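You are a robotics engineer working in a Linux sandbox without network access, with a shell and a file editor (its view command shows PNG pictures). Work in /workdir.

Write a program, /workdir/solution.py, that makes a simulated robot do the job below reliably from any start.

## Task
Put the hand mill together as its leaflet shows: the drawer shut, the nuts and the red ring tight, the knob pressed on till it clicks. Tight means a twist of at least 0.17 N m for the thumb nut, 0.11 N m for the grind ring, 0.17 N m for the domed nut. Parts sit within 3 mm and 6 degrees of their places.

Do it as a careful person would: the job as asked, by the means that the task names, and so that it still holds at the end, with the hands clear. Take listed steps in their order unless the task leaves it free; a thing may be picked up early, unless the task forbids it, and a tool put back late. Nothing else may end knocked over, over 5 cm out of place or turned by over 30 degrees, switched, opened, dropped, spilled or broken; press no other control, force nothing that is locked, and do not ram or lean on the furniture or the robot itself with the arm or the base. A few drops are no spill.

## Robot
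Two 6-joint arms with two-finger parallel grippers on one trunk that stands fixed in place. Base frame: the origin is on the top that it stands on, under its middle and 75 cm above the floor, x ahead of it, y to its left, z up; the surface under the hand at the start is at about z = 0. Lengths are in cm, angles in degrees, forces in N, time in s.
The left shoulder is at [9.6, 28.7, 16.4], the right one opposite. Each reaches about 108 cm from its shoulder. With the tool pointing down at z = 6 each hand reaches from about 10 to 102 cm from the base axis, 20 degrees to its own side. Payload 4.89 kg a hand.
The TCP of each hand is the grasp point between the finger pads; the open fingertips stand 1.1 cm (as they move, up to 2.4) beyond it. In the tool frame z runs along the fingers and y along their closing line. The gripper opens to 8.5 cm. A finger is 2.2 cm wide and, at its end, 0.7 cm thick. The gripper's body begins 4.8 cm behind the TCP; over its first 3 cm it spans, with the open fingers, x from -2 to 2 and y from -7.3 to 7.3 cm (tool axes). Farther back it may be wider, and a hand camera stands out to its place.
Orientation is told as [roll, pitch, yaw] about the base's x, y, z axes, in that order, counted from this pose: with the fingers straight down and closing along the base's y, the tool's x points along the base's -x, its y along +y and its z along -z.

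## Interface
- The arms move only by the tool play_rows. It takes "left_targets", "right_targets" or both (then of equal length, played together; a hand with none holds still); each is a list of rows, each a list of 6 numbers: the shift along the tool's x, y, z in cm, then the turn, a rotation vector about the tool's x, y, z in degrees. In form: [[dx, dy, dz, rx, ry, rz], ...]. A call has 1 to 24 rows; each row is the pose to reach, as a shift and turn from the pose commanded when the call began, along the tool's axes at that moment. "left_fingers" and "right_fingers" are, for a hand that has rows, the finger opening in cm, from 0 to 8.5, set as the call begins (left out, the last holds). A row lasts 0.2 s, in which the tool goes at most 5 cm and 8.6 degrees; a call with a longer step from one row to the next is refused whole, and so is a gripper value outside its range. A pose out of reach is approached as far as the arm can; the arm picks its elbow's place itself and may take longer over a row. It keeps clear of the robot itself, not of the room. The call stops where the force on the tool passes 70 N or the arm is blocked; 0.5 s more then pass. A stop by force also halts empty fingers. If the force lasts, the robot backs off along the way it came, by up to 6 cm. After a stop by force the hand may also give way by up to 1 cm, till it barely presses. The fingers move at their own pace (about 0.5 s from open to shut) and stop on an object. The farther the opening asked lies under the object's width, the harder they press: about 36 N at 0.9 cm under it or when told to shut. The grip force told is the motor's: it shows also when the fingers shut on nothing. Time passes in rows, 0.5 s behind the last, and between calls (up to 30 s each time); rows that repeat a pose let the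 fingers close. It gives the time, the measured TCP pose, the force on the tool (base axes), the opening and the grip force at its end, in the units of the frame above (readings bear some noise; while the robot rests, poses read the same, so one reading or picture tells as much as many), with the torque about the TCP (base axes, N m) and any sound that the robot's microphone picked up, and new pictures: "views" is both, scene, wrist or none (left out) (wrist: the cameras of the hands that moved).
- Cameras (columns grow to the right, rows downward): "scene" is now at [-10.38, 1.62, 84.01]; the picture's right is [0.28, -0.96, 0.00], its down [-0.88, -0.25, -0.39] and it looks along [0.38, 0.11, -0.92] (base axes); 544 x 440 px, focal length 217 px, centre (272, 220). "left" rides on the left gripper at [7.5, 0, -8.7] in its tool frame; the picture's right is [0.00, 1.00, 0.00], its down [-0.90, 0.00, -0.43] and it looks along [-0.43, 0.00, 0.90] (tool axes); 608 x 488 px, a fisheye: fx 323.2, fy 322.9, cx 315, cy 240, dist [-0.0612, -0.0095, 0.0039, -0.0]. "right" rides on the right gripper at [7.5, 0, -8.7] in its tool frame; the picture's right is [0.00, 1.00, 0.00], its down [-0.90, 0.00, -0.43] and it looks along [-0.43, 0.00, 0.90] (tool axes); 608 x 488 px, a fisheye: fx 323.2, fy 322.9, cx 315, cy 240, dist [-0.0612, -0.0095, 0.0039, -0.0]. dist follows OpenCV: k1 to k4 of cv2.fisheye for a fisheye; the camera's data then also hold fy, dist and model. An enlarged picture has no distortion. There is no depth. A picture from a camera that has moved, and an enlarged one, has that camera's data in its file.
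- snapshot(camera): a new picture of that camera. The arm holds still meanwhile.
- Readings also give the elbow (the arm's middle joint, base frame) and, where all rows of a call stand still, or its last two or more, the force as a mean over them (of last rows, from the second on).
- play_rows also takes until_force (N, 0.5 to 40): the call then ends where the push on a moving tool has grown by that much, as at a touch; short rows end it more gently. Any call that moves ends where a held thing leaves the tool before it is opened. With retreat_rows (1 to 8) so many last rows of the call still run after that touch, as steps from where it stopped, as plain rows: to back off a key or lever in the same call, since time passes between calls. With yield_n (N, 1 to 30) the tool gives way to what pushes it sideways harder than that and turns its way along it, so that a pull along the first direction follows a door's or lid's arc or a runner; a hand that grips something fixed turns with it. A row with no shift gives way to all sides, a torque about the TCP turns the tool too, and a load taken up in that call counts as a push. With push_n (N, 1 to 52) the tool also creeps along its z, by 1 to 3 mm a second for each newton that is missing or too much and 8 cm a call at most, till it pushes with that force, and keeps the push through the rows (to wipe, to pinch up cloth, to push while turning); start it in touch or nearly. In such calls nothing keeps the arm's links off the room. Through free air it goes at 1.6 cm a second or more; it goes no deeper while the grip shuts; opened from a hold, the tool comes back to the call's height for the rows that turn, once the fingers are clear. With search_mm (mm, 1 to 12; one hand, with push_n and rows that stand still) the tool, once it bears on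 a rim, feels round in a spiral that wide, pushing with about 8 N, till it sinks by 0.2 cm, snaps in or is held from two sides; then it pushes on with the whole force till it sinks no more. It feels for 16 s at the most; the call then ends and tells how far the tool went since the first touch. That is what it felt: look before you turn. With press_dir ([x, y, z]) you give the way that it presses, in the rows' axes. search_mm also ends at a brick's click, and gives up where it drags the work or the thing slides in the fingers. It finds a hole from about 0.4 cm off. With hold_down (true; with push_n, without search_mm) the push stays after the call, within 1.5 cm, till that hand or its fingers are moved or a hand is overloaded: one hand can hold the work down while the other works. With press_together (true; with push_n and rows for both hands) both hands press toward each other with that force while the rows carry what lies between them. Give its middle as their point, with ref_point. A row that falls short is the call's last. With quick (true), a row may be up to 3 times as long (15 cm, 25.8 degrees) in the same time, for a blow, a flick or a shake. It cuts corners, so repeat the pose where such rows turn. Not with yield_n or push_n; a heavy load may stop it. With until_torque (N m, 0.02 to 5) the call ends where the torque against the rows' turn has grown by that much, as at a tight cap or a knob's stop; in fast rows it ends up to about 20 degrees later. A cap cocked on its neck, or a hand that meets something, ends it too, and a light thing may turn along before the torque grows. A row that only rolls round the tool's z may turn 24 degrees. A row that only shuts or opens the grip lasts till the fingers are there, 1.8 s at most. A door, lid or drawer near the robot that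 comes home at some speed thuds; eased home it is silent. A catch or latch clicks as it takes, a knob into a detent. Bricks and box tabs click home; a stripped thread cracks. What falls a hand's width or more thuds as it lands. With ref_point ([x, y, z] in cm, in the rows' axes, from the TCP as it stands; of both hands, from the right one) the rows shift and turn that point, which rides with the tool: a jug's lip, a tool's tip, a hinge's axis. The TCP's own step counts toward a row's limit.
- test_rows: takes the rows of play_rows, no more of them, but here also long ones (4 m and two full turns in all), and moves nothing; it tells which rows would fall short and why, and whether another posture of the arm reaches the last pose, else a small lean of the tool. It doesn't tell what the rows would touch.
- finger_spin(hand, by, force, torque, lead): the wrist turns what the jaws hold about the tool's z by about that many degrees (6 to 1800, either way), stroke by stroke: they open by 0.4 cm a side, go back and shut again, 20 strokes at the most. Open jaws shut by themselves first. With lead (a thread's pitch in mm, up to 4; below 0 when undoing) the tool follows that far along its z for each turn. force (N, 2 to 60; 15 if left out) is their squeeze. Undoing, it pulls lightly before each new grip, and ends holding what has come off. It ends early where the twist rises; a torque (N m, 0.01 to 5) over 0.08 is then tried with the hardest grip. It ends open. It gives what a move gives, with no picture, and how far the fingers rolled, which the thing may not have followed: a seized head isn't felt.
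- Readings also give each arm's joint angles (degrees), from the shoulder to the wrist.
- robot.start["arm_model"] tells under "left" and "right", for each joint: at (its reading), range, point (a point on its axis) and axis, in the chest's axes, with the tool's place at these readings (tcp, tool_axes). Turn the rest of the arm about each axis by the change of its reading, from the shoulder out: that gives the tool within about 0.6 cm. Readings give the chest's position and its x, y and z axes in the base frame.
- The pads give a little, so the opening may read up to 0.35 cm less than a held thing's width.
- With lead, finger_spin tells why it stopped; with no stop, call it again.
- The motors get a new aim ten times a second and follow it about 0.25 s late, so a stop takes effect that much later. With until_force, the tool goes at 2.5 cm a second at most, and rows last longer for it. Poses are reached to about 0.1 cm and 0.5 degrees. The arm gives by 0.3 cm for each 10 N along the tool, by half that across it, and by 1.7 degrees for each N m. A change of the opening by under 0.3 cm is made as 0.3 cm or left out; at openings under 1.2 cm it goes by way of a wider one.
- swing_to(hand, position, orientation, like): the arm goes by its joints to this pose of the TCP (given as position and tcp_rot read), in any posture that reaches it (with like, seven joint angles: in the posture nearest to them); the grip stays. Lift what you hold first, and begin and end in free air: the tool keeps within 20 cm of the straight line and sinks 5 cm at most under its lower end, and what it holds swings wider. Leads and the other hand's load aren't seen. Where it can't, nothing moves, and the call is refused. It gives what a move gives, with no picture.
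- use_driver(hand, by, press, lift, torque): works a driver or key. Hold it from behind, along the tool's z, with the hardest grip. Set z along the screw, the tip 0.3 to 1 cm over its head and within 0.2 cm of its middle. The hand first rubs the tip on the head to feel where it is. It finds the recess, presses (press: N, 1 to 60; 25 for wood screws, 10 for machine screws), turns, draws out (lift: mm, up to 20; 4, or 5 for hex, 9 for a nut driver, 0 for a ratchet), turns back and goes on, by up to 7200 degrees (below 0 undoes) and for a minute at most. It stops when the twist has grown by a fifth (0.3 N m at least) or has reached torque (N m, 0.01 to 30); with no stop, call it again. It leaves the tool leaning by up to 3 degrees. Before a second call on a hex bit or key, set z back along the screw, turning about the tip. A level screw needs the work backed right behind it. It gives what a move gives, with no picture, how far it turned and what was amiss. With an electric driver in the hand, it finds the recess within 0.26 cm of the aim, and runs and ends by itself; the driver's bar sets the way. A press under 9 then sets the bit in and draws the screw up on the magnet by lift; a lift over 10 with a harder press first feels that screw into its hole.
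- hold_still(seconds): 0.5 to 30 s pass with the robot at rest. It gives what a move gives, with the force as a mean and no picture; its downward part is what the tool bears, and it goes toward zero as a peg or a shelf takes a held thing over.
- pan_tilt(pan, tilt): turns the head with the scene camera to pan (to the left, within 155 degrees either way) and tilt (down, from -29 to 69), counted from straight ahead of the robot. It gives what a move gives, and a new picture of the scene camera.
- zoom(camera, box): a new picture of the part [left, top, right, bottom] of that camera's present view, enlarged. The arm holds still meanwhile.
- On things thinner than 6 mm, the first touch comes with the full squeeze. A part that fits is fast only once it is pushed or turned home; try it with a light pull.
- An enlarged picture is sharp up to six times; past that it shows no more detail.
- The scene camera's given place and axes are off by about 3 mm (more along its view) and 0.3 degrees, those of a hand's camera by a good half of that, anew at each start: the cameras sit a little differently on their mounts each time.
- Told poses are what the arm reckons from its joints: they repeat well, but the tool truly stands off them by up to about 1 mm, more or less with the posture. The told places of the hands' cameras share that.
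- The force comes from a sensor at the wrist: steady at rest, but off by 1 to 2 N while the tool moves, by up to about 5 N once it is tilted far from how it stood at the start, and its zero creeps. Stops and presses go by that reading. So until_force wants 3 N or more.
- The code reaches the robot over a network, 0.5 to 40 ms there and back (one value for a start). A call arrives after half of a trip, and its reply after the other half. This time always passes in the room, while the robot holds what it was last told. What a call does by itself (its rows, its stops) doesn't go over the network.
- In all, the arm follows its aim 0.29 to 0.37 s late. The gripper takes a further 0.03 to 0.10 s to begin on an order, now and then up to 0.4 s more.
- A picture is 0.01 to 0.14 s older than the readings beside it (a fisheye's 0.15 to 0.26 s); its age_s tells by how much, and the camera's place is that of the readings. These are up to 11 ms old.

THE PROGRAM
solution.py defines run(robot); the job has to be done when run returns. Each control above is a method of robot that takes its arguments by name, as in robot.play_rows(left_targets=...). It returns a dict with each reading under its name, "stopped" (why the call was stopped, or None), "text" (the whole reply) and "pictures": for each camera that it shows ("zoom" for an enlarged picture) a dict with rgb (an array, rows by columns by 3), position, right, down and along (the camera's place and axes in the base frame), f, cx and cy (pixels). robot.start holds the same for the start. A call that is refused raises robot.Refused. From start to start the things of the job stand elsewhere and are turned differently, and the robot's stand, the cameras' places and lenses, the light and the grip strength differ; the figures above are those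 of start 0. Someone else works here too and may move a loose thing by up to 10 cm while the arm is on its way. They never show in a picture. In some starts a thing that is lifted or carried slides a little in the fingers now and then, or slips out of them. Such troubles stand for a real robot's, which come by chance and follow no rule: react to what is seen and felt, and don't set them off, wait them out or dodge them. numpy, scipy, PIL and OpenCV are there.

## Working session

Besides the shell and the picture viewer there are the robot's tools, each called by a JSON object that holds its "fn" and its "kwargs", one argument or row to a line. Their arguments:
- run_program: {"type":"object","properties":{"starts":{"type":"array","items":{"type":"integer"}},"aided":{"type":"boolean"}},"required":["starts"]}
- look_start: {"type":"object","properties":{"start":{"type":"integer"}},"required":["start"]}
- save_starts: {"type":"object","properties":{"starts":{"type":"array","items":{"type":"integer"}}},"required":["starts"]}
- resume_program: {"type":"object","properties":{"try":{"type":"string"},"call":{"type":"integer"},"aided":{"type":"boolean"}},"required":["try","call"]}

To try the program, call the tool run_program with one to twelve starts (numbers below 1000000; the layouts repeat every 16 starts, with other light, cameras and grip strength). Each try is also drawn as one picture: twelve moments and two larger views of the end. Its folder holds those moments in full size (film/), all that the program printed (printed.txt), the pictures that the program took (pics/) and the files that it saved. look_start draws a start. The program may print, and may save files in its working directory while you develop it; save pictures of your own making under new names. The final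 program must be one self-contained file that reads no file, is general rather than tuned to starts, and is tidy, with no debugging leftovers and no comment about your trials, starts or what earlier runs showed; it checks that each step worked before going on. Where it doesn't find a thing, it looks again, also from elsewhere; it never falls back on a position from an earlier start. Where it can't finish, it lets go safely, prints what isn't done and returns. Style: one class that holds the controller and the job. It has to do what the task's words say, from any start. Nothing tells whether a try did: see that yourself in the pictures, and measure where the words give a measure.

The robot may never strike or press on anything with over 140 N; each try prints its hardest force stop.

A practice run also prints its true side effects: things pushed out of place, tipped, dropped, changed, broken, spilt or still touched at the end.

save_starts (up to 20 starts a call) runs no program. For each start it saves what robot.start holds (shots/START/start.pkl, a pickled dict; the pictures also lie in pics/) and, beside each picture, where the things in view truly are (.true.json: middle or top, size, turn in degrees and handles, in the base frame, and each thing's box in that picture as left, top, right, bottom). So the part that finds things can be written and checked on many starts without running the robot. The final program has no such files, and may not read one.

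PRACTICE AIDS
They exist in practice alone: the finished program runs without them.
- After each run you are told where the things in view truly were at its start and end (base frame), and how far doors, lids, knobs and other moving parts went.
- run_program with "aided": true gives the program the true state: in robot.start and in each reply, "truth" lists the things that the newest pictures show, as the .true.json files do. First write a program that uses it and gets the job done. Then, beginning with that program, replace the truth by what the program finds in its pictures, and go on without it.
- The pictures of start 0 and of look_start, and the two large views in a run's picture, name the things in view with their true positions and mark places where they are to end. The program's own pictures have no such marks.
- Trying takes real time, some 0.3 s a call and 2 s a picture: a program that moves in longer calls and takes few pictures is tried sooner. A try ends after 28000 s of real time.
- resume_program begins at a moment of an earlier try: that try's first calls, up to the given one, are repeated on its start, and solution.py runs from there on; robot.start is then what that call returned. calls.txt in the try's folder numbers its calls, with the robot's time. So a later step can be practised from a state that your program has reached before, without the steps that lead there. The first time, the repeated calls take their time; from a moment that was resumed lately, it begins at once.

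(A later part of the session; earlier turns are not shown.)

```bash
cd /workdir; cat src/05_things.py | sed -n 95,216p; ls runs/059_start137/dbg | grep -i "last_look_bridge"
```

```text
@functools.cache
def tilts_of(kind):
    """The ways a thing may lie, as rotation vectors, the usual one first. A round part may also lean on something."""
    if kind in BANDS and kind != "spindle":
        leans = [tilt for tilt in (20, 40, 62, 140) if all(abs(tilt - side) > 9 for side in sides_of(kind))]
        return [(tilt, 0, 0) for tilt in (0, 180, *sides_of(kind), *leans) if tilt <= 90 or kind not in REVERSIBLE]
    tilts = {"leaflet": [-60 * Y], "spindle": [91.8 * X], "bridge": np.outer((0, 92, 175), X),
             "crank": [0 * X, 90 * X, -90 * X, 180 * unit([1, 0, 0.09])]}
    return [tuple(tilt) for tilt in tilts.get(kind, [0 * X])]


def resting(kind, tilt, yaw=0, place=(0, 0, 0)):
    """The pose with this tilt and yaw in which a thing lies on the place."""
    form, pose = SHAPES[kind], frame(turn=yaw * Z) @ frame(turn=tilt)
    return shifted(pose, np.subtract(place, [*carry(pose, form.middle)[:2], carry(pose, form.corners)[:, 2].min()]))


@functools.cache
def probes_of(kind, tilt=None):
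    """Where to test colours: points of the skin with their normals and paints, then points just round the thing.
    Without a tilt they serve for any way that it may lie."""
    form, pose, random = SHAPES[kind], resting(kind, tilt or 0 * Z), np.random.default_rng(0)
    points, normals = carry(pose, form.skin[:, :3]), form.skin[:, 3:6] @ pose[:3, :3].T
    weights = form.skin[:, 6] * (distance(form, pose, points + 0.05 * normals) > 0)
    weights *= normals[:, 2] > (-0.7 if tilt else -2)
    for paint in set(form.paints):
        weights[form.paints == paint] /= weights[form.paints == paint].sum() ** 0.3 + 1e-9
    picks = random.choice(len(points), 70, p=weights / weights.sum())
    cloud, away, axes = carry(pose, form.cloud), min(0.9 + 0.06 * form.size, 1.5), slice(2 if tilt else 3)
    halo = random.choice(cloud, 4000)
    ways = heading(random.uniform(0, 360, 4000)) if tilt else unit(random.normal(size=(4000, 3)))
    outer = np.argsort(-cKDTree(cloud[:, axes]).query((halo + away * ways)[:, axes])[0])[:40 if tilt else 60]
    halo, ways = (halo + away * ways)[outer], np.tile(Z, (len(outer), 1)) if tilt else ways[outer]
    paints = [list(PAINTS).index(paint) for paint in [*form.paints[picks], *form.paints[[0] * len(halo)]]]
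    return Record(points=carry(inverse(pose), np.vstack([points[picks], halo])),
                  normals=np.vstack([normals[picks], ways]) @ pose[:3, :3],
                  paints=np.array(paints), on=np.arange(len(paints)) < len(picks))


def bay_gaps(poses, points):
    """For each pose of the case: how far each point is from the case, and from the drawer's lane before it."""
    x, y, _ = np.moveaxis((points - poses[..., None, :3, 3]) @ poses[..., :3, :3], -1, 0)
    return np.array([np.maximum(abs(x), abs(y)) - 6.4, np.maximum(abs(x) - 4.5, abs(y + 12.5) - 6.1)])


def kind_of(name):
    return name.split()[-1]


def new_thing(name, pose):
    """grip: its pose in the tool's axes while it is held; fitted: whether it sits on the mill."""
    return Record(name=name, kind=kind_of(name), form=SHAPES[kind_of(name)], pose=pose, grip=None, fitted=False)


def tilt_of(pose):
    return angle(pose[:3, 2], Z)


def tidied(kind, pose):
    """The same pose of a round part, with its x axis level and, if it is alike at both ends, its z axis upward."""
    if kind not in BANDS:
        return pose
    axis, middle = pose[:3, 2] * (-1 if kind in REVERSIBLE and pose[2, 2] < 0 else 1), SHAPES[kind].middle
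    across = unit(np.cross(Z, axis) + 1e-9 * X)
    return frame(carry(pose, middle), np.column_stack([across, np.cross(axis, across), axis])) @ frame(-middle)


@functools.cache
def load_balls(kind):
    points, radius = thinned(SHAPES[kind].cloud, 70 if SHAPES[kind].size > 3 else 30)
    return np.column_stack([points, np.full(len(points), radius / 2)])


def likenesses(kind):
    """The turns that leave a part as it was."""
    turns = [frame(turn=yaw * Z) for yaw in range(0, 360, 15 if kind in BANDS else 180 if kind == "bridge" else 360)]
    return np.array(turns)


def pinches_of(kind):
    """Where a part may be pinched: the point between the pads, the turns of the hand there, the width, and a cost.
    Pinches that cost MAKESHIFT or more only serve to set the part aside."""
    along, across, round_about = (np.outer(yaws, Z) for yaws in ((0, 180), (90, 270), range(0, 360, 30)))
    if kind == "spindle":
        return [(z * Z, along[:1], 1.0, cost) for z, cost in ((9.3, 0), (6.5, 0), (4.3, MAKESHIFT), (2.4, MAKESHIFT))]
    if kind in BANDS:
        (height, width), middle = BANDS[kind], SHAPES[kind].middle
        return [(height * Z, along[:1], width, 0), (middle, [90 * X, -90 * X], 2 * middle[2], MAKESHIFT + 1)]
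    if kind == "case":
        return [((x, 0, 10.2), across, 1.18, 0) for x in (-POST, POST)]
    if kind == "drawer":
        return [((-4.32, -2.8, 2.8), across, 0.38, 0), ((4.32, -2.8, 2.8), across, 0.38, 0),
                ((0, 4.68, 2.8), along, 0.35, MAKESHIFT), ((0, -4.56, 2.8), along, 0.58, MAKESHIFT),
                ((0, -6.3, 2.02), across, 1.58, MAKESHIFT + 1)]
    if kind == "bridge":
        return [*(((x, 0, 0.4), along, 2.4, 0.1 * abs(x)) for x in (0, 2.9, -2.9)),
                *(((x, 0, 0.4), along, 2.4, MAKESHIFT) for x in (4.8, -4.8)), (1.5 * Z, round_about, 1.65, MAKESHIFT)]
    return [*(((x, 0, 0.4), along, 1.16, 0.1 * (x - 2.6)) for x in (2.6, 4.0, 5.2)),
            *(((x, 0, z), round_about, width, MAKESHIFT)
              for x, z, width in ((0, 0.4, 2.0), (CRANK_ARM, 0.4, 1.6), (CRANK_ARM, 1.6, 0.6)))]


@functools.cache
def grips_of(kind):
    """The ways to hold a part: each pinch with the tool leant, set deeper or set aside, and what that costs."""
    grips = []
    for (point, turns, width, cost), lean, depth, aside in itertools.product(
            pinches_of(kind), range(-180, 180, 15), (1.3, 0.9, 0.65, 0.45, 0.2, 0.05), (0, -0.55, 0.55)):
        steep = abs(lean) > 45 and (kind not in BANDS or cost > MAKESHIFT)
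        if aside and not lean % 180 or steep and depth not in (0.9, 0.45):
            continue
        for turn in turns:
            pose = frame(point, turn) @ hand_pose(0 * Z, 0, lean) @ frame((-aside, 0, depth - fingertip(width)))
            balls = placed(pose, gripper_balls(round(width, 1)))
            if kind in BANDS or (distance(SHAPES[kind], np.eye(4), balls[:, :3]) > balls[:, 3] - 0.12).all():
                more = (1.3 - depth) + abs(aside) / 2 + MAKESHIFT * steep
                grips.append(Record(point=np.array(point), width=width, lean=lean, pose=pose, cost=cost + more))
    return grips


159_267_last_look_bridge.jpg
160_last_look_bridge.pkl
165_291_last_look_bridge.jpg
166_last_look_bridge.pkl
171_316_last_look_bridge.jpg
172_last_look_bridge.pkl
177_341_last_look_bridge.jpg
178_last_look_bridge.pkl
183_367_last_look_bridge.jpg
184_last_look_bridge.pkl
190_385_last_look_bridge.jpg
191_last_look_bridge.pkl
196_411_last_look_bridge.jpg
197_last_look_bridge.pkl
203_431_last_look_bridge.jpg
204_last_look_bridge.pkl
```

```bash
cd /workdir; cat dev/dbg.py; ls runs/059_start151/dbg | grep drawer_gap; python dev/dbg.py 059_start151 "*drawer_gap*" ; grep -h "drawer gap" runs/059_start*/log.txt runs/053_start*/log.txt | awk '{print $12}' | sort | tr '\n' ' '
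```

```text
"""python dev/dbg.py run pattern... : contact sheet of the debug pictures"""
import sys,glob,cv2,os; sys.path.insert(0,'/workdir/dev')
from sheet import sheet
run=glob.glob('/workdir/runs/'+sys.argv[1]+'*')[0]
fs=sorted({f for p in sys.argv[2:] or [''] for f in glob.glob(f'{run}/dbg/*{p}*.jpg')})
n=len(fs); cols=min(n,3 if n<7 else 4 if n<13 else 6)
sheet([cv2.imread(f)[:,:,::-1] for f in fs],[os.path.basename(f)[:-4] for f in fs],'/workdir/pics/a.png',cols=cols,w=min(480,1500//cols),ratio=1); print(n)
099_182_drawer_gap_drawer.jpg
100_drawer_gap_drawer.pkl
103_189_drawer_gap_drawer.jpg
104_drawer_gap_drawer.pkl
107_196_drawer_gap_drawer.jpg
108_drawer_gap_drawer.pkl
111_207_drawer_gap_drawer.jpg
112_drawer_gap_drawer.pkl
301_738_drawer_gap_drawer.jpg
302_drawer_gap_drawer.pkl
5
0.12 0.13 0.14 0.17 0.17 0.17 0.18 0.18 0.19 0.20 0.25 0.27 0.28 0.28 0.28 0.29 0.29 0.29 0.29 0.29 0.30 0.31 0.31 0.31 0.32 0.32 0.32 0.32 0.32 0.33 0.33 0.33 0.33 0.34 0.34 0.34 0.34 0.34 0.36 0.36 0.37 0.37 0.37 0.37 0.38 0.38 0.38 0.38 0.43 0.43 0.44 0.49 0.51 0.51 0.52 0.52 0.55 0.55 0.57 0.57 0.57 0.58 0.60 0.61 0.61 0.61 0.62 0.64 0.65 0.67 0.68 
```

View /workdir/pics/a.png

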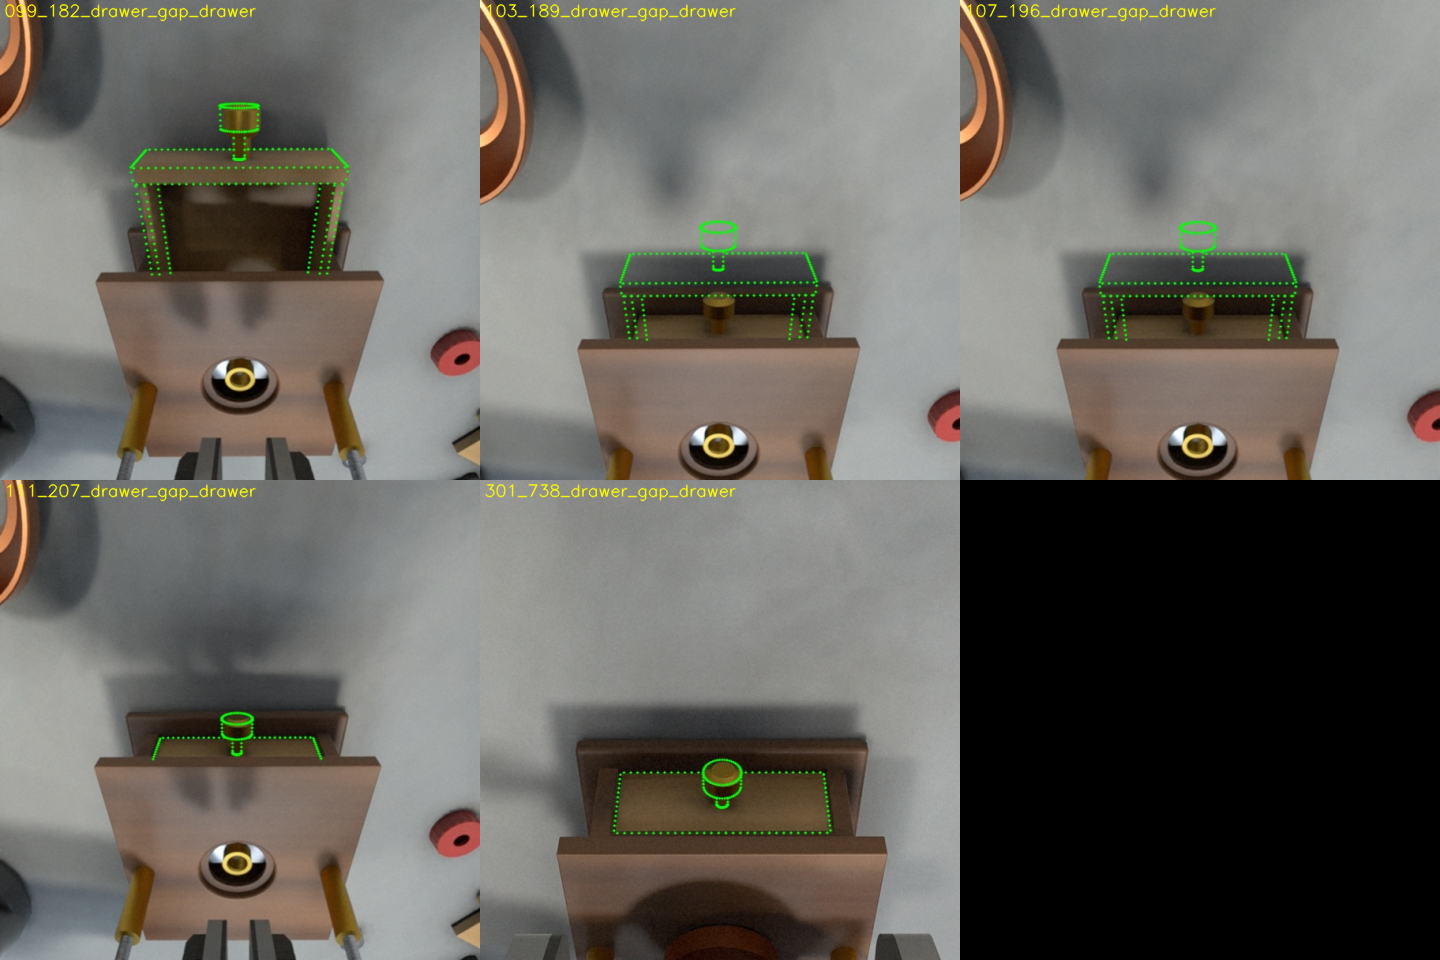

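```bash
cd /workdir; cat src/20_fit.py; sed -n 1,94p src/05_things.py
```

```text
    # ---------------------------------------------------------------- pictures
    def view_of(self, camera, shot):
        axes = Rotation.from_matrix(np.column_stack([shot["right"], shot["down"], shot["along"]])).as_matrix()
        told = frame(shot["position"], axes)
        view = Record(camera=camera, rgb=shot["rgb"], told=told, pose=told @ self.mount[camera], dist=shot.get("dist"),
                      f=np.array([shot["f"], shot.get("fy", shot["f"])]), centre=np.array([shot["cx"], shot["cy"]]),
                      layers={}, tool=told @ inverse(HAND_CAMERA))
        balls = np.vstack([self.body("left"), self.body("right"), BASES, MAST[:4]])
        rays = balls[:, :3] - told[:3, 3]
        lengths = np.linalg.norm(rays, axis=1)
        corners = sight(view, np.multiply(shot["rgb"].shape[1::-1], [[0], [0.5], [1]]))
        spans = np.degrees(np.arcsin(np.minimum((balls[:, 3] + 0.3) / lengths, 1)))
        field = angle(corners, corners[1]).max() + 5
        view.balls = balls[(lengths > balls[:, 3] + 2.2) & (angle(rays, corners[1]) < field + spans)]
        view.held = {thing.name: (thing.form, self.tool(hand) @ thing.grip, 0.15)
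                     for hand, thing in self.load.items() if thing}
        view.grey = self.table_colour(view)
        return view

    def table_colour(self, view):
        """The table's grey as this camera gives it, taken anew from each picture that shows much of the table."""
        points = grid_round((30, 8), (20, 34), 1.5)
        points = points[self.in_sight(view, points, [])]
        if len(points) > 350:
            colours = sample(view.rgb, project(view, points)[None])[0] + 1.0
            tints = np.diff(np.log(colours))
            alike = (np.abs(tints - tints[::10, None]) < 0.08).all(-1)
            self.grey[view.camera] = np.median(colours[alike[alike.sum(1).argmax()]], 0)
        return self.grey[view.camera]

    def picture(self, camera, points=None):
        """A new picture: the whole view, or enlarged round these points."""
        if points is None:
            return self.view_of(camera, self.call("snapshot", camera=camera)["pictures"][camera])
        lens = self.lens[camera]
        if camera in HANDS:
            lens.pose = self.tool(camera) @ HAND_CAMERA @ self.mount[camera]
        pixels, size = project(lens, points), np.array(lens.rgb.shape[1::-1])
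        half = np.clip(np.ptp(pixels, axis=0).max() * 0.55 + 12, 45, 210)
        middle = np.clip((pixels.min(0) + pixels.max(0)) / 2, half, size - half)
        box = [int(edge) for edge in (*(middle - half), *(middle + half))]
        return self.view_of(camera, self.call("zoom", camera=camera, box=box)["pictures"]["zoom"])

    def screens(self, *without):
        """The things that may hide others, as posed shapes."""
        return [(thing.form, thing.pose, 0.2 if name == "leaflet" else -0.12) for name, thing in self.things.items()
                if name not in without and thing.grip is None]

    @staticmethod
    def layer(view, level):
        """The picture halved level times and smoothed, with the table's grey as its unit."""
        if level not in view.layers:
            image = view.rgb.astype(np.float32)
            for _ in range(level):
                image = cv2.resize(image, None, fx=0.5, fy=0.5, interpolation=cv2.INTER_AREA)
            view.layers[level] = cv2.GaussianBlur(image, (0, 0), 0.8) / view.grey.astype(np.float32)
        return view.layers[level]

    @staticmethod
    def unscreened(eye, points, balls, screens):
        """Which points have none of these balls and posed shapes between them and the eye."""
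        middle = points.mean(0)
        size = np.linalg.norm(points - middle, axis=1).max()
        seen = ~behind(balls[covers(balls, middle[None], eye, size + 0.1)[0]], points, eye, 0.1)
        for form, pose, margin in screens:
            near = seen & behind(np.append(carry(pose, form.middle), form.size)[None], points, eye, max(margin, 0))
            if near.any():
                seen[near] = ~hidden(form, pose, points[near], eye, margin)
        return seen

    def in_sight(self, view, points, screens):
        """Which points the picture shows."""
        eye, pixels = view.pose[:3, 3], project(view, points)
        seen = ((pixels > 2) & (pixels < np.array(view.rgb.shape[1::-1]) - 2)).all(-1)
        seen &= unit(points - eye) @ view.pose[:3, 2] > 0.6
        if seen.any():
            seen[seen] = self.unscreened(eye, points[seen], view.balls, screens)
        return seen

    # ---------------------------------------------------------------- fitting shapes to edges
    def outline(self, form, pose, view, screens=()):
        """Points of the shape's edges that the view shows, and the step along the edge at each."""
        rows = form.edges
        toward = carry(inverse(pose), view.pose[:3, 3]) - rows[:, :3]
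        one, two = dot(toward, rows[:, 6:9]) > 0, dot(toward, rows[:, 9:12]) > 0
        rows = rows[(one != two) | (one & (rows[:, 12] > 0))]
        points = carry(pose, rows[:, :3])
        own = [(form, pose, -0.015)] * (len(form.solids) > 1)
        loads = [held for held in view.held.values() if held[0] is not form]
        seen = self.in_sight(view, points, [*own, *screens, *loads])
        return points[seen], rows[seen, 3:6] @ pose[:3, :3].T

    def edge_equations(self, form, pose, view, reach, screens, pivot):
        """For each edge point: how a shift and a turn of the shape move it across the edge in the picture,
        how far off the picture's edge lies (both in cm), how clear that edge is, and the length it stands for."""
        points, steps = self.outline(form, pose, view, screens)
        if len(points) < 4:
            return np.zeros((0, 6)), np.zeros(0), np.zeros(0), np.zeros(0)
        pixels = project(view, points)
        moves = np.stack([project(view, points + 0.01 * axis) - pixels for axis in (X, Y, Z)], -1) / 0.01
        along = np.einsum("nij,nj->ni", moves, steps)
        across = unit(along[:, ::-1] * [1, -1])
        slopes = np.einsum("ni,nij->nj", across, moves)
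        scale = np.linalg.norm(slopes, axis=1) + 1e-6
        level = int(np.clip(np.log2(reach * np.median(scale) / 4), 0, 3))
        span = max(reach * np.median(scale) / 2 ** level, 2.0)
        offsets = np.arange(-np.ceil(span) - 2, np.ceil(span) + 2.1, 0.5)
        lines = pixels[:, None] / 2 ** level + offsets[:, None] * across[:, None]
        side = 1.5 * across[:, None, ::-1] * [1, -1]
        values = sum(sample(self.layer(view, level), lines + k * side) for k in (-1, 0, 1)) / 3
        strength = np.linalg.norm(values[:, 3:] - values[:, :-3], axis=-1)
        before, here, after = strength[:, :-2], strength[:, 1:-1], strength[:, 2:]
        places = offsets[1:-4] + 0.75 + 0.25 * (after - before) / np.maximum(2 * here - before - after, 1e-6)
        contrast = here / (values[:, 2:-3].mean(-1) + 0.3)
        clear = (here >= before) * (here > after) * contrast ** 2 / (contrast ** 2 + 0.08 ** 2)
        merit = clear * np.sqrt(contrast) * np.exp(-np.minimum(places / span, 9) ** 2)
        best = np.arange(len(points)), merit.argmax(1)
        slopes /= scale[:, None]
        return (np.hstack([slopes, np.radians(np.cross(points - pivot, slopes))]),
                np.clip(places[best], -99, 99) * 2 ** level / scale, clear[best], np.linalg.norm(along, axis=1) / scale)

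    def fit(self, form, pose, views, give, reaches, screens=(), axes=np.eye(3), about=(0, 0, 0), mount_give=0.0):
        """Draws the pose to the edges in the views. give: how freely it may shift along the axes and turn about
        them, round its point about; mount_give: the same for the camera on its mount.
        Returns the pose and the share of its edges that are seen there."""
        basis, mount = np.kron(np.eye(2), axes) * give, np.eye(6) * mount_give
        total, share = np.zeros(12), 0.0
        for reach in reaches:
            parts, pivot = [], carry(pose, about)
            for view in views:
                slopes, *rest = self.edge_equations(form, pose, view, reach, screens, pivot)
                lever = np.radians(np.cross(pivot - view.pose[:3, 3], slopes[:, :3]))
                camera = -np.hstack([slopes[:, :3], slopes[:, 3:] + lever]) @ np.kron(np.eye(2), view.pose[:3, :3])
                parts.append([np.hstack([slopes @ basis, camera @ mount]), *rest])
            slopes, gaps, clear, lengths = (np.concatenate(p) for p in zip(*parts))
            if len(gaps) < 8:
                return pose, 0.0
            step = np.zeros(12)
            for width in (1.0, 0.5, 0.3):
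                near = 1 / (1 + ((gaps - slopes @ step) / (width * reach)) ** 2) ** 2
                weights = clear * near * np.sqrt(lengths) / (0.5 * reach) ** 2
                step = np.linalg.solve((slopes.T * weights) @ slopes + np.eye(12), slopes.T @ (weights * gaps) - total)
            share = (clear * lengths) @ (np.abs(gaps - slopes @ step) < 0.6 * reach) / lengths.sum()
            total += step
            move, slip = basis @ step[:6], mount @ step[6:]
            pose = shifted(turned(pose, move[3:], pivot), move[:3])
            for view in views:
                view.pose = view.pose @ frame(slip[:3], slip[3:])
        return pose, share

    # ---------------------------------------------------------------- close looks
    def vantage(self, points, near, without=(), others=(), hands=HANDS):
        """A hand and a pose from which its camera sees the points well, and not as the other views do; or None."""
        target, obstacles = (points.min(0) + points.max(0)) / 2, self.obstacles()
        options, points = [], thinned(points, 30)[0]
        for hand in hands:
            poses, costs = [], []
            for yaw, lean, more in itertools.product(range(0, 360, 20), (0, -14, 14, -28), (0, 5, 11, 19)):
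                poses.append(looking_at(target, near + more, yaw, lean))
                way = target - carry(poses[-1], HAND_CAMERA[:3, 3])
                alike = sum(max(42 - angle(way, target - view.pose[:3, 3]), 0) / 10 for view in others)
                costs.append(more / 12 + abs(lean) / 40 + 0.3 * self.is_parked(hand) + crossing(hand, target) + alike)
            joints = joints_for(hand, poses)
            costs += np.abs(joints - self.joints(hand)).max(1) / 250 + strain(joints) + self.whim(len(poses))
            options += [(cost, hand, pose, row) for cost, pose, row in zip(costs, poses, joints) if np.isfinite(cost)]
        best, lowest = None, np.inf
        for cost, hand, pose, joints in sorted(options, key=lambda option: option[0]):
            if cost >= lowest:
                break
            other = self.parked[OTHER[hand]].balls
            if self.room(hand, joints[None], 8.5, obstacles, None, other)[0] > 1.5:
                balls = np.vstack([arm_at(hand, joints)[1], other, BASES, MAST[:4]])
                eye = carry(pose, HAND_CAMERA[:3, 3])
                cost += 5 * (1 - self.unscreened(eye, points, balls, self.screens(*without)).mean())
                if cost < lowest:
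                    best, lowest = (hand, pose), cost
        return best

    def look(self, points, near, without=(), others=(), hands=HANDS):
        """An enlarged picture of the points by one of the hands, or None if neither gets there."""
        while hands and (found := self.vantage(points, near, without, others, hands)):
            hand, pose = found
            self.park(OTHER[hand])
            if self.travel(hand, pose, needed=False):
                if self.opening(hand) < 8:
                    self.set_fingers(hand, 8.5)
                return self.picture(hand, points)
            hands = set(hands) - {hand}
        return None

    def calibrate(self, hand):
        """Finds how the hand's camera sits on its mount, and the case's pose, from views all round the case."""
        case, views = self.things["case"], []
        self.park(OTHER[hand])
        for yaw, lean in ((-140, -18), (-70, 5), (0, -25), (70, 0), (140, -18)):
            for far, less, turn in itertools.product((24, 31, 38), (1, 0.4, -0.3), (0, 20, -20)):
                pose = looking_at(carry(case.pose, DECK * Z), far, yaw + turn + 10 * self.whim(), lean * less)
                room = self.room(hand, joints_for(hand, [pose]), 8.5, self.obstacles(), None, self.body(OTHER[hand]))[0]
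                if room > 1.5 and self.travel(hand, pose, 8.5, needed=False):
                    views.append(self.picture(hand, carry(case.pose, case.form.corners)))
                    break
        if len(views) < 3:
            raise RuntimeError(f"the {hand} hand does not get round the case")
        views = self.fit_case(views, 0.25)
        self.mount[hand] = inverse(views[0].told) @ views[0].pose

    def fit_case(self, views, mount_give):
        """Corrects the case's pose, however it is turned, from several close views. Returns the views, their
        camera moved on its mount as far as the give allows."""
        case, give, screens = self.things["case"], (1, 1, 0.03, 0.05, 0.05, 3), self.screens("case", *self.fitted())
        poses, fits = [case.pose @ frame(turn=yaw * Z) for yaw in range(-44, 45, 4)], []
        rough, = self.likeliest(case.form, poses, views, screens, 0.2, grid_round((0, 0), 3, 0.3))
        for quarter in (0, 90 * np.sign(turn_of(case.pose @ inverse(rough))[2] + 0.1)):
            copies, pose = [Record(**vars(view)) for view in views], rough @ frame(turn=quarter * Z)
            for reaches in ((1.2, 0.9, 0.7, 0.6, 0.5), (0.5, 0.4, 0.3, 0.2, 0.15, 0.1, 0.08, 0.06)):
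                pose, share = self.fit(case.form, flat(pose), copies, give, reaches, screens, mount_give=mount_give)
            fits.append((self.agreement(case.form, pose, copies, screens, 0)[0], share, pose, copies))
        self.say("quarters", np.array([one[:2] for one in fits]).T.flatten())
        _, share, pose, views = max(fits, key=lambda one: one[0])
        self.trace("calibrated", case, views, pose, share)
        if share < 0.42:
            raise RuntimeError("the case is not where it seemed to be")
        self.move_case(pose)
        return views

    def openness(self, pose):
        """Above 0 if the case, taken at this pose, shows its opening where it should: two jambs, and no wall's foot."""
        lines = [(np.linspace((x, -5.41, 2.2), (x, -5.41, 4.2), 20), X) for x in (-4.63, 4.63)]
        lines.append((np.linspace((-4, -5.41, FLOOR), (4, -5.41, FLOOR), 20), Z))
        view = self.look(carry(pose, np.vstack([points for points, _ in lines])), 24)
        if view is None:
            return 0.0

        def brightness(points):
            return np.log(sample(view.rgb, project(view, carry(pose, points))[None]).mean() + 2)
        steps = [abs(brightness(points + 0.22 * way) - brightness(points - 0.22 * way)) for points, way in lines]
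        self.trace("openness " + str(np.array(steps)), self.things["case"], [view], pose, 0)
        return (steps[0] + steps[1]) / 2 - steps[2]

    def fitted(self):
        return [name for name, thing in self.things.items() if thing.fitted]

    def move_case(self, pose):
        """Notes the case's pose, and with it those of the parts on it."""
        change = pose @ inverse(self.things["case"].pose)
        for name in ("case", *self.fitted()):
            self.things[name].pose = change @ self.things[name].pose

# ------------------------------------------------------------------ the things
# Each part's origin is the middle of its underside. The case opens toward its -y, its posts stand on its x axis.
POST, CRANK_ARM, BOARD_TOP = 5.3, 7.5, 1.4
FLOOR, BUSHING, DECK, POST_TOP, POST_TIP, SPINDLE_TIP = 0.98, 6.4, 7.2, 11.8, 13.72, 18.2
TOPS = {"board": BOARD_TOP, "case": DECK}
SPINDLE_STAND = frame((8.0, 5.5, 0.4))
SHAPES = {
    "case": shape(
        block("walnut", (-6.4, 6.4), (-6.4, 6.4), (0, FLOOR)),
        block("walnut", (-5.4, -4.63), (-5.4, 5.4), (FLOOR, 6.2)),
        block("walnut", (4.63, 5.4), (-5.4, 5.4), (FLOOR, 6.2)),
        block("walnut", (-4.63, 4.63), (4.63, 5.4), (FLOOR, 6.2)),
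        block("walnut", (-4.63, 4.63), (-5.4, -4.63), (4.9, 6.2)),
        block("walnut", (-6.4, 6.4), (-6.4, 6.4), (6.2, DECK), [(0, 0, 2.24)]),
        *(lathe("brass", [(DECK, 0.6), (POST_TOP, 0.6)], at=(x, 0, 0)) for x in (-POST, POST)),
        *(lathe("steel", [(POST_TOP, 0.29), (13.6, 0.29), (POST_TIP, 0.2)], at=(x, 0, 0)) for x in (-POST, POST))),
    "drawer": seamless(shape(
        block("beech", (-4.13, 4.13), (-4.27, 4.5), (0, 0.42)),
        block("beech", (-4.51, -4.13), (-4.27, 4.85), (0, 3.42)),
        block("beech", (4.13, 4.51), (-4.27, 4.85), (0, 3.42)),
        block("beech", (-4.13, 4.13), (4.5, 4.85), (0, 3.42)),
        block("beech", (-4.51, 4.51), (-4.85, -4.27), (0, 3.78)),
        lathe("brass", [(4.85, 0.24), (5.9, 0.24)], at=(0, 0, 2.02), turn=90 * X),
        lathe("brass", [(5.9, 0.79), (6.65, 0.79)], at=(0, 0, 2.02), turn=90 * X))),
    "spindle": shape(
        lathe("steel", [(0, 0.42), (0.1, 0.5), (1.0, 0.5)]),
        lathe("steel", [(1.0, 0.8), (1.2, 0.8)]),
        lathe("steel", [(1.2, 0.5), (10.9, 0.5)]),
        block("steel", (-0.35, 0.35), (-0.35, 0.35), (10.9, 11.6)),
        lathe("steel", [(11.6, 0.29), (12.65, 0.29), (12.8, 0.2)])),
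    "cone": shape(lathe("ivory", [(0, 1.37), (0.86, 1.29), (1.8, 0.86)], (0.62, 0.53))),
    "burr": shape(lathe("black", [(0, 2.08), (1.8, 2.08)], (1.585, 1.69))),
    "hopper": shape(
        lathe("copper", [(0, 2.45), (1.0, 2.45)], (2.15, 0)),
        lathe("copper", [(1.0, 2.4), (3.2, 3.88), (4.2, 3.88)], (0, 3.7))),
    "bridge": shape(
        block("black", (-6.3, 6.3), (-1.2, 1.2), (0, 0.79), [(-POST, 0, 0.355), (POST, 0, 0.355), (0, 0, 0.53)]),
        lathe("steel", [(0.79, 0.825), (1.8, 0.825)], (0, 0.53))),
    "nut": shape(
        lathe("brass", [(0, 0.7), (0.42, 0.7)], (0.39, 0)),
        lathe("brass", [(0.42, 1.06), (1.4, 1.06)], (0, 0.33))),
    "ring": shape(lathe("red", [(0, 1.675), (1.4, 1.675)], (1.01, 0.55))),
    "spring": shape(lathe("steel", [(0, 0.71), (1.1, 0.71)], (0.57, 0.57))),
    "collar": shape(lathe("white", [(0, 1.1), (0.82, 1.1)], (0.55, 0.55))),
    "crank": shape(
        lathe("black", [(0, 1.0), (0.78, 1.0)]),
        block("black", (0.8, 7.0), (-0.58, 0.58), (0, 0.78)),
        lathe("black", [(0, 0.8), (0.78, 0.8)], at=(CRANK_ARM, 0, 0)),
        lathe("steel", [(0.78, 0.3), (2.1, 0.3), (2.2, 0.22)], at=(CRANK_ARM, 0, 0)),
        block("black", (-0.374, 0.374), (-0.374, 0.374), (0, 0.78))),
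    "dome": shape(
        lathe("steel", [(0, 0.7), (0.47, 0.7)], (0.39, 0)),
        lathe("steel", [(0.47, 1.17), (1.32, 1.17), (1.55, 0.75), (1.7, 0.25)])),
    "knob": shape(lathe("walnut", [(0, 0.9), (1.5, 1.32), (2.45, 1.36), (2.8, 0.9), (3.0, 0.3)], (0.38, 0))),
    "board": shape(
        block("beech", (-10.75, 10.75), (-8.5, 8.5), (0, BOARD_TOP)),
        *(lathe("beech", [(BOARD_TOP, r), (2.1, r)], at=(x, y, 0))
          for x, y, r in ((-2.7, 5.5, 0.45), (2.7, 5.5, 0.42), (-8.05, -6.0, 0.28)))),
    "leaflet": shape(block("paper", (-15.25, 15.25), (-21, 21), (0, 0.1))),
}
# Where the fingers hold a round part: the height, and the width there.
BANDS = {"spindle": (9.3, 1.0), "cone": (0.45, 2.75), "burr": (0.9, 4.2), "hopper": (3.7, 7.8), "nut": (0.9, 2.2),
         "ring": (0.7, 3.4), "spring": (0.6, 1.5), "collar": (0.42, 2.2), "dome": (0.9, 2.35), "knob": (2.0, 2.75)}
# The parts in the leaflet's order: where each sits along the case's x, the height of its seat, how far above
# the seat it may come to rest when it is put on, and the height of the tip or hole that it has to find.
PLACES = {"spindle": (0, 5.4, 0, BUSHING), "cone": (0, 6.6, 0.5, SPINDLE_TIP), "burr": (0, 6.6, 0.1, SPINDLE_TIP),
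          "hopper": (0, 7.6, 0, SPINDLE_TIP), "bridge": (0, POST_TOP, 0, SPINDLE_TIP),
          "first nut": (POST, 12.6, 0.6, POST_TIP), "second nut": (-POST, 12.6, 0.6, POST_TIP),
          "ring": (0, 12.7, 0.4, SPINDLE_TIP), "spring": (0, 14.1, 0, SPINDLE_TIP),
          "collar": (0, 15.25, 0, SPINDLE_TIP), "crank": (0, 16.25, 0.05, SPINDLE_TIP),
          "dome": (0, 17.0, 0.6, SPINDLE_TIP), "knob": (CRANK_ARM, 17.0, 0, 18.4)}
DRAWER_SHUT = frame((0, -0.28, FLOOR))
# The pitch of each thread, and the twist in N m that counts as tight.
THREADS = {"nut": (0.1, 0.17), "ring": (0.15, 0.11), "dome": (0.1, 0.17)}
MAKESHIFT = 2.0
REVERSIBLE = ("spring", "collar")
# The parts in the order of search, the most striking first, with the agreement of edges to be expected of each.
CLARITY = {"spindle": 0.5, "drawer": 1.6, "hopper": 1.5, "ring": 1.0, "bridge": 0.9, "crank": 0.7, "burr": 1.3,
           "knob": 0.55, "first nut": 0.7, "second nut": 0.7, "collar": 1.2, "cone": 0.9, "dome": 0.55, "spring": 0.75}

# Colours against the table's: the logs of red / green, green / blue and brightness, then how much each varies.
PAINTS = {"walnut": (0.35, 0.27, -0.7, 0.09, 0.1, 0.6), "beech": (0.25, 0.4, -0.1, 0.08, 0.1, 0.5),
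          "brass": (0.26, 0.9, -0.3, 0.14, 0.3, 0.8), "red": (0.9, 0.06, -0.4, 0.28, 0.16, 0.7),
          "copper": (0.55, 0.42, -0.7, 0.18, 0.22, 1.0), "paper": (0.03, 0.05, 0.7, 0.09, 0.1, 0.35),
          "ivory": (0.04, 0.08, 0.2, 0.08, 0.09, 0.5), "white": (0.02, 0.03, 0.45, 0.08, 0.08, 0.5),
          "steel": (0.02, 0.03, 0.1, 0.14, 0.18, 0.7), "black": (0.02, 0, -1.1, 0.12, 0.12, 0.55)}


@functools.cache
def sides_of(kind):
    """The tilts, other than upright and upside down, at which a round part rests on a side of its outline."""
    corners = SHAPES[kind].corners
    outline = ConvexHull(corners[np.abs(corners[:, 1]) < 1e-6][:, [0, 2]])
    return {round(angle(-row[:2], (0, 1))) for row in outline.equations} - {0, 180}
```

```bash
cd /workdir; cat src/25_find.py; ls runs/0*/dbg/*drawer_gap_drawer.pkl | wc -l
```

```text
    # ---------------------------------------------------------------- finding things
    def paint_maps(self, view):
        """How much the pixels of the halved picture look like each paint. Grey ones have to stand out as well."""
        if "paints" not in view.layers:
            image = cv2.resize(view.rgb, None, fx=0.5, fy=0.5, interpolation=cv2.INTER_AREA)
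            logs = np.log((image + 2.0) / (view.grey + 2)).astype(np.float32)
            colours = np.dstack([-np.diff(logs), logs.mean(-1)])
            window = int(np.clip(2 * view.f[0] / view.pose[2, 3], 4, 90)) * 2 + 1
            change = logs - np.log((cv2.medianBlur(image, window) + 2.0) / (view.grey + 2))
            fine = cv2.GaussianBlur(np.log(view.rgb.mean(-1, dtype=np.float32) + 2), (0, 0), max(window / 70, 0.7))
            specks = cv2.morphologyEx(fine, cv2.MORPH_TOPHAT, np.ones((window // 6 * 2 + 1,) * 2))
            specks = cv2.GaussianBlur(np.clip(specks - 0.05, 0, 0.4), (0, 0), window / 14)[::2, ::2]
            marks = {"steel": ramp(specks, 0, 0.08), "ivory": ramp(specks, 0, 0.08),
                     "white": ramp(change[..., 2], 0.1, 0.4), "black": ramp(-change.mean(-1), 0.05, 0.25)}
            maps = [np.exp(-0.5 * (((colours - row[:3]) / row[3:]) ** 2).sum(-1)) * marks.get(paint, 1)
                    for paint, row in PAINTS.items()]
            view.layers["paints"] = np.array([cv2.GaussianBlur(one, (0, 0), 0.8) for one in maps], np.float16)
        return view.layers["paints"]

    def open_map(self, view, name, top):
        """Which pixels of the halved picture show neither the robot nor a known thing, but for the top searched."""
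        size = self.paint_maps(view).shape[:0:-1]
        pixels = np.stack(np.meshgrid(*(np.arange(3, 2 * length, 6) for length in size)), -1)
        points, eye = at_height(view, pixels, 0).reshape(-1, 3), view.pose[:3, 3]
        if "robot" not in view.layers:
            view.layers["robot"] = ~behind(view.balls, points, eye, 0.3) & (unit(points - eye) @ view.pose[:3, 2] > 0.6)
        if top == "case":
            points = at_height(view, pixels, DECK).reshape(-1, 3)
        screens = [(form, pose, 0.5) for form, pose, _ in [*self.screens(name, top), *view.held.values()]]
        shown = view.layers["robot"] & self.unscreened(eye, points, view.balls[:0], screens)
        return np.pad(cv2.resize(shown.reshape(pixels.shape[:2]).astype(np.uint8), size), 1)

    def resemblance(self, probes, poses, views, masks, picks=slice(None)):
        """For each pose: how much better the colours suit the thing on it than round it."""
        points, normals, paints, on = (rows[picks] for rows in vars(probes).values())
        sums = np.zeros((2, len(poses), len(points)))
        for view, mask in zip(views, masks):
            toward = view.pose[:3, 3] - poses[:, :3, 3]
            near = np.flatnonzero(unit(toward) @ view.pose[:3, 2] < -0.4)
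            turns, toward = poses[near, :3, :3], toward[near]
            pixels = project(view, points @ turns.transpose(0, 2, 1) + poses[near, None, :3, 3]) / 2
            u, v = np.clip(pixels + 1, 0, np.array(mask.shape[::-1]) - 1).astype(int).transpose(2, 0, 1)
            sharp = np.minimum(view.f[0] / np.linalg.norm(toward, axis=1, keepdims=True) / 8, 1)
            weights = mask[v, u] * ramp((unit(toward)[:, None] @ turns)[:, 0] @ normals.T, -0.1, 0.3) * sharp
            sums[0, near] += weights * np.pad(self.paint_maps(view), ((0, 0), (1, 1), (1, 1)))[paints, v, u]
            sums[1, near] += weights
        inside, outside = (sums[0][:, part].sum(1) / (sums[1][:, part].sum(1) + 0.2 * part.sum() + 1e-6)
                           for part in (on, ~on))
        return inside - outside

    def support(self, points, top, margin=0.0):
        """The height of what these points lie over: the board or the case, grown by the margin, or else the table."""
        if top not in self.things:
            return np.zeros(np.shape(points)[:-1])
        local = carry(inverse(self.things[top].pose), points)
        return TOPS[top] * (np.abs(local[..., :2]) < SHAPES[top].corners.max(0)[:2] + margin).all(-1)

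    def likelihood(self, places):
        """Places behind the leaflets' row or toward the neighbour's work count for less."""
        if "leaflet" not in self.things:
            return 1.0
        return 0.55 ** np.add(places[:, 0] > self.foot() + 1, places[:, 1] < self.right_edge, dtype=float)

    def guesses(self, name, views, places, top):
        """The poses on these places that suit the colours best, with their scores."""
        kind = kind_of(name)
        tilt, size = tilts_of(kind)[0], SHAPES[kind].size
        probes, masks = probes_of(kind, tilt), [self.open_map(view, name, top) for view in views]
        places = places + np.outer(self.support(places, top) * (size < 8), Z)
        places = places[self.unscreened(1000 * Z, places + 0.5 * Z, MAST[:1], self.screens(name))]
        yaws = [0] if kind == "leaflet" or kind in BANDS and not any(tilt) else range(0, 360, 12)

        def lying(yaw):
            return resting(kind, tilt, yaw) + np.pad(places[:, :, None], ((0, 0), (0, 1), (3, 0)))
        radii = np.linalg.norm(carry(resting(kind, tilt), probes.points)[:, :2], axis=1)
        rough = self.resemblance(probes, lying(0), views, masks, np.argsort(radii + 99 * ~probes.on)[:8])
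        places = places[np.argsort(-rough * self.likelihood(places))[:4000 // len(yaws) + 500]]
        poses = np.vstack([lying(yaw) for yaw in yaws])
        middles, found = np.tile(places, (len(yaws), 1)), []
        scores = self.resemblance(probes, poses, views, masks) * self.likelihood(middles)
        while len(found) < 8 and scores.max() > max([0.03, *(0.3 * score for score, _ in found)]):
            best = scores.argmax()
            found.append((scores[best], poses[best]))
            scores[np.linalg.norm(middles - middles[best], axis=1) < size + 0.5] = 0
        return found

    def agreement(self, form, pose, views, screens, blur, shifts=np.zeros((1, 3))):
        """For each shift of the pose: how much of the shape's outline runs along edges in the views."""
        total = np.zeros(len(shifts))
        for view in views:
            points, steps = self.outline(form, pose, view, screens)
            if len(points) < 4:
                continue
            pixels = project(view, points)
            moves = (project(view, points + 0.01 * np.eye(3)[:, None]) - pixels) / 0.01
            scale = np.linalg.norm(moves) / (2 * len(points)) ** 0.5
            level = int(scale > 25)
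            key = "edges", level, max(round(blur * scale / 2 ** level), 0.6)
            if key not in view.layers:
                image = self.layer(view, level)
                slope = cv2.Sobel(image, -1, 1, 0) + 1j * cv2.Sobel(image, -1, 0, 1)
                slope /= image.mean(-1, keepdims=True) + 0.3
                grain = (slope ** 2).sum(-1) / ((np.abs(slope) ** 2).sum(-1) + 0.2 ** 2)
                view.layers[key] = cv2.GaussianBlur(np.dstack([grain.real, grain.imag]), (0, 0), key[2])
            along = (project(view, points + steps) - pixels) @ [1, 1j] / scale
            across = -along ** 2 / (np.abs(along) + 1e-9)
            grain = sample(view.layers[key], (pixels + np.tensordot(shifts, moves, 1)) / 2 ** level)
            total += grain[..., 0] @ across.real + grain[..., 1] @ across.imag - 0.15 * np.abs(along).sum()
        return total / len(views) / (2 * np.pi * form.size)

    def likeliest(self, form, poses, views, screens, blur, shifts=np.zeros((1, 3)), count=1):
        """Of these poses, each with any of the shifts, those whose outlines run best along the edges."""
        scores = np.array([self.agreement(form, pose, views, screens, blur, shifts) for pose in poses])
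        return [shifted(poses[k], shifts[scores[k].argmax()]) for k in np.argsort(-scores.max(1))[:count]]

    def candidates(self, name, views, middles, span, top="board"):
        """Poses within the span of the middles where the thing may lie, the likeliest first."""
        kind, ranked = kind_of(name), []
        form, middles = SHAPES[kind], np.array(middles)
        places = grid_round((middles.min(0) + middles.max(0)) / 2, np.ptp(middles, axis=0) / 2 + span,
                            np.clip(form.size / 5, 0.4, 1))
        reaches = np.multiply((1, 0.6, 0.4, 0.3), np.interp(form.size, (2.5, 4.5, 11), (0.7, 1.3, 2)))
        for score, pose in self.guesses(name, views, places, top):
            give = (1, 1, 0.02, 0.1, 0.1, 0 if kind in BANDS and form.size < 5 else 8)
            pose, share = self.fit(form, pose, views, give, reaches, self.screens(name), about=form.middle)
            ranked.append((share * score ** 0.5, pose))
        self.say("candidates", name, *[f"{show(pose)} {rank:.2f}" for rank, pose in sorted(ranked, key=lambda one: -one[0])[:4]])
        return [pose for _, pose in sorted(ranked, key=lambda one: -one[0])]

    def postures(self, kind, guess, top):
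        """The ways in which a thing may lie at the guess, in groups of one tilt, and whether that tilt is loose."""
        place = carry(guess, SHAPES[kind].middle)
        if kind == "spindle" and tilt_of(guess) < 10:
            yield [guess], False
            return
        heights = {float(self.support(place, top, margin)) for margin in (-1.5, 1.0)}
        for tilt, height in itertools.product(tilts_of(kind), heights):
            loose = any(tilt) if kind == "crank" else kind != "spindle" and np.linalg.norm(tilt) % 180 > 1
            groups = ([range(0, 360, 12 if loose else 360)] if kind in BANDS and kind != "spindle" else
                      yaw_of(guess) + np.add.outer(np.arange(0, 360, 90), (-5, -2, 0, 2, 5)))
            for yaws in groups:
                yield [resting(kind, tilt, yaw, (*place[:2], height)) for yaw in yaws], loose

    def tumbled(self, name, views, middle, span, *hints):
        """Poses of any tilt in which a part may lean on others, within the span of the middle, with their scores.
        They are drawn at random, bred by their colours, and then fitted to the edges."""
        form, probes, screens = SHAPES[kind_of(name)], probes_of(kind_of(name)), self.screens(name)
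        masks = [self.open_map(view, name, "case") for view in views]
        centre = np.average(form.skin[:, :3], 0, form.skin[:, 6])

        def scored(places, turns):
            poses = np.tile(np.eye(4), (len(places), 1, 1))
            poses[:, :3, :3], poses[:, :3, 3] = turns.as_matrix(), places - turns.apply(centre)
            lowest = (poses[:, 2, :3] @ load_balls(kind_of(name))[:, :3].T).min(1) + poses[:, 2, 3]
            astray = np.abs(lowest - np.clip(lowest, 0, 2 + 1.5 * self.support(places, "case", form.size)))
            return poses, self.resemblance(probes, poses, views, masks) - astray / 10
        places, turns = middle + self.random.uniform(-1, 1, (20000, 3)) * span, Rotation.random(20000, self.random)
        best = np.argsort(-scored(places, turns)[1])
        best = best[np.sort(np.unique((places[best] / np.max(span) * 5).round(), axis=0, return_index=True)[1])[:100]]
        for scatter in np.geomspace(1, 0.15, 9):
            parents = np.repeat(best, 24)
            steps = self.random.normal(0, scatter, (len(parents), 6)) * (np.arange(len(parents)) % 24 > 0)[:, None]
            places = places[parents] + 1.3 * steps[:, :3]
            turns = Rotation.from_rotvec(0.5 * steps[:, 3:]) * turns[parents]
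            poses, scores = scored(places, turns)
            best = scores.reshape(-1, 24).argmax(1) + np.arange(0, len(parents), 24)
        starts, found = [*hints, *poses[best[np.argsort(-scores[best])[:70]]]], []
        reaches = np.geomspace(min(form.size / 6, 1.2), 0.07, 6)
        for stage in range(5):
            for pose in starts:
                pose, share = self.fit(form, pose, views, (1, 1, 1, 15, 15, 15), reaches, screens, about=centre)
                if carry(pose, form.corners)[:, 2].min() > -0.4:
                    found.append((self.agreement(form, pose, views, screens, 0)[0] * share / 0.55, pose))
            found.sort(key=lambda one: -one[0])
            if stage % 2:
                changes = [frame(centre, turn) for turn in Rotation.create_group("O").as_matrix()]
            else:
                changes = [frame(centre + 0.6 * reaches[0] * step[:3], 12 * step[3:])
                           for step in self.random.normal(size=(20, 6))]
            starts = [pose @ change @ frame(-centre) for _, pose in found[:2] for change in changes]
        return found[:10]

    def propped(self, name, pose):
        """Whether a round part lies on a side that it can rest on, or has a known thing to lean on."""
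        kind = kind_of(name)
        return (any(abs(tilt_of(pose) - side) < 8 for side in sides_of(kind))
                or self.obstacles([name]).query(carry(pose, SHAPES[kind].cloud))[0].min() < 0.45)

    def lacks_bore(self, pose, view):
        """Whether the view is bright where it should look into the dark bore in a part's underside."""
        slant = angle(-pose[:3, 2], view.pose[:3, 3] - pose[:3, 3])
        return 20 < slant < 60 and sample(self.layer(view, 0), project(view, pose[None, None, :3, 3])).mean() > 0.6

    def recognise(self, name, views, guess):
        """How the thing near the guess lies, from close views: its pose, how well edges and colours bear
        that out, and its lead over any other way to lie."""
        kind, screens, found = kind_of(name), self.screens(name), []
        form, top = SHAPES[kind], "case" if guess[2, 3] > DECK / 2 else "board"
        for poses, loose in self.postures(kind, guess, top):
            shifts = np.vstack([grid_round((0, 0), 1.2 + form.size / 9, 0.1) + up * Z for up in (0, 0.2)[:1 + loose]])
            spin = 0 if kind in BANDS and not loose else 5
            give = (0.3, 0.3, 0.3, 10, 10, spin) if loose else (0.3, 0.3, 0.02, 0.1, 0.1, spin)
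            for pose in self.likeliest(form, poses, views, screens, 0.04, shifts, 3 if len(poses) > 5 else 1):
                pose, _ = self.fit(form, pose, views, give, (0.15, 0.1, 0.1, 0.07, 0.06), screens, about=form.middle)
                score = self.agreement(form, pose, views, screens, 0)[0] * (0.88 if loose or tilt_of(pose) > 5 else 1)
                if loose and kind in BANDS and not self.propped(name, pose):
                    score *= 0.75
                if kind in ("dome", "knob") and any(self.lacks_bore(pose, view) for view in views):
                    score *= 0.6
                if not (loose and kind in BANDS and abs(wrap(tilt_of(pose), 180)) < 12):
                    found.append((score, tidied(kind, pose)))
        if self.failures and form.size > 3 and max(score for score, _ in found) < 0.8 * CLARITY[name]:
            found += [(score, tidied(kind, pose))
                      for score, pose in self.tumbled(name, views, carry(guess, form.middle), form.size / 2, guess)]
        score, pose = max(found, key=lambda one: one[0])
        axis = 0 if kind in ("drawer", "crank") else 2
        rivals = [other for other, rival in found if angle(rival[:3, axis], pose[:3, axis]) > 20]
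        probes = probes_of(kind, max(tilts_of(kind), key=lambda tilt: frame(turn=tilt)[2, :3] @ pose[2, :3]))
        colour = self.resemblance(probes, pose[None], views, [self.open_map(view, name, top) for view in views])[0]
        if kind == "spindle" and tilt_of(pose) < 10:
            colour = 0.4
        return Record(pose=pose, credit=score / CLARITY[name] * max(colour, 0) ** 0.25,
                      score=score / CLARITY[name], colour=colour,  # dev
                      lead=1 - max(rivals, default=0) / max(score, 0.01))

205
```

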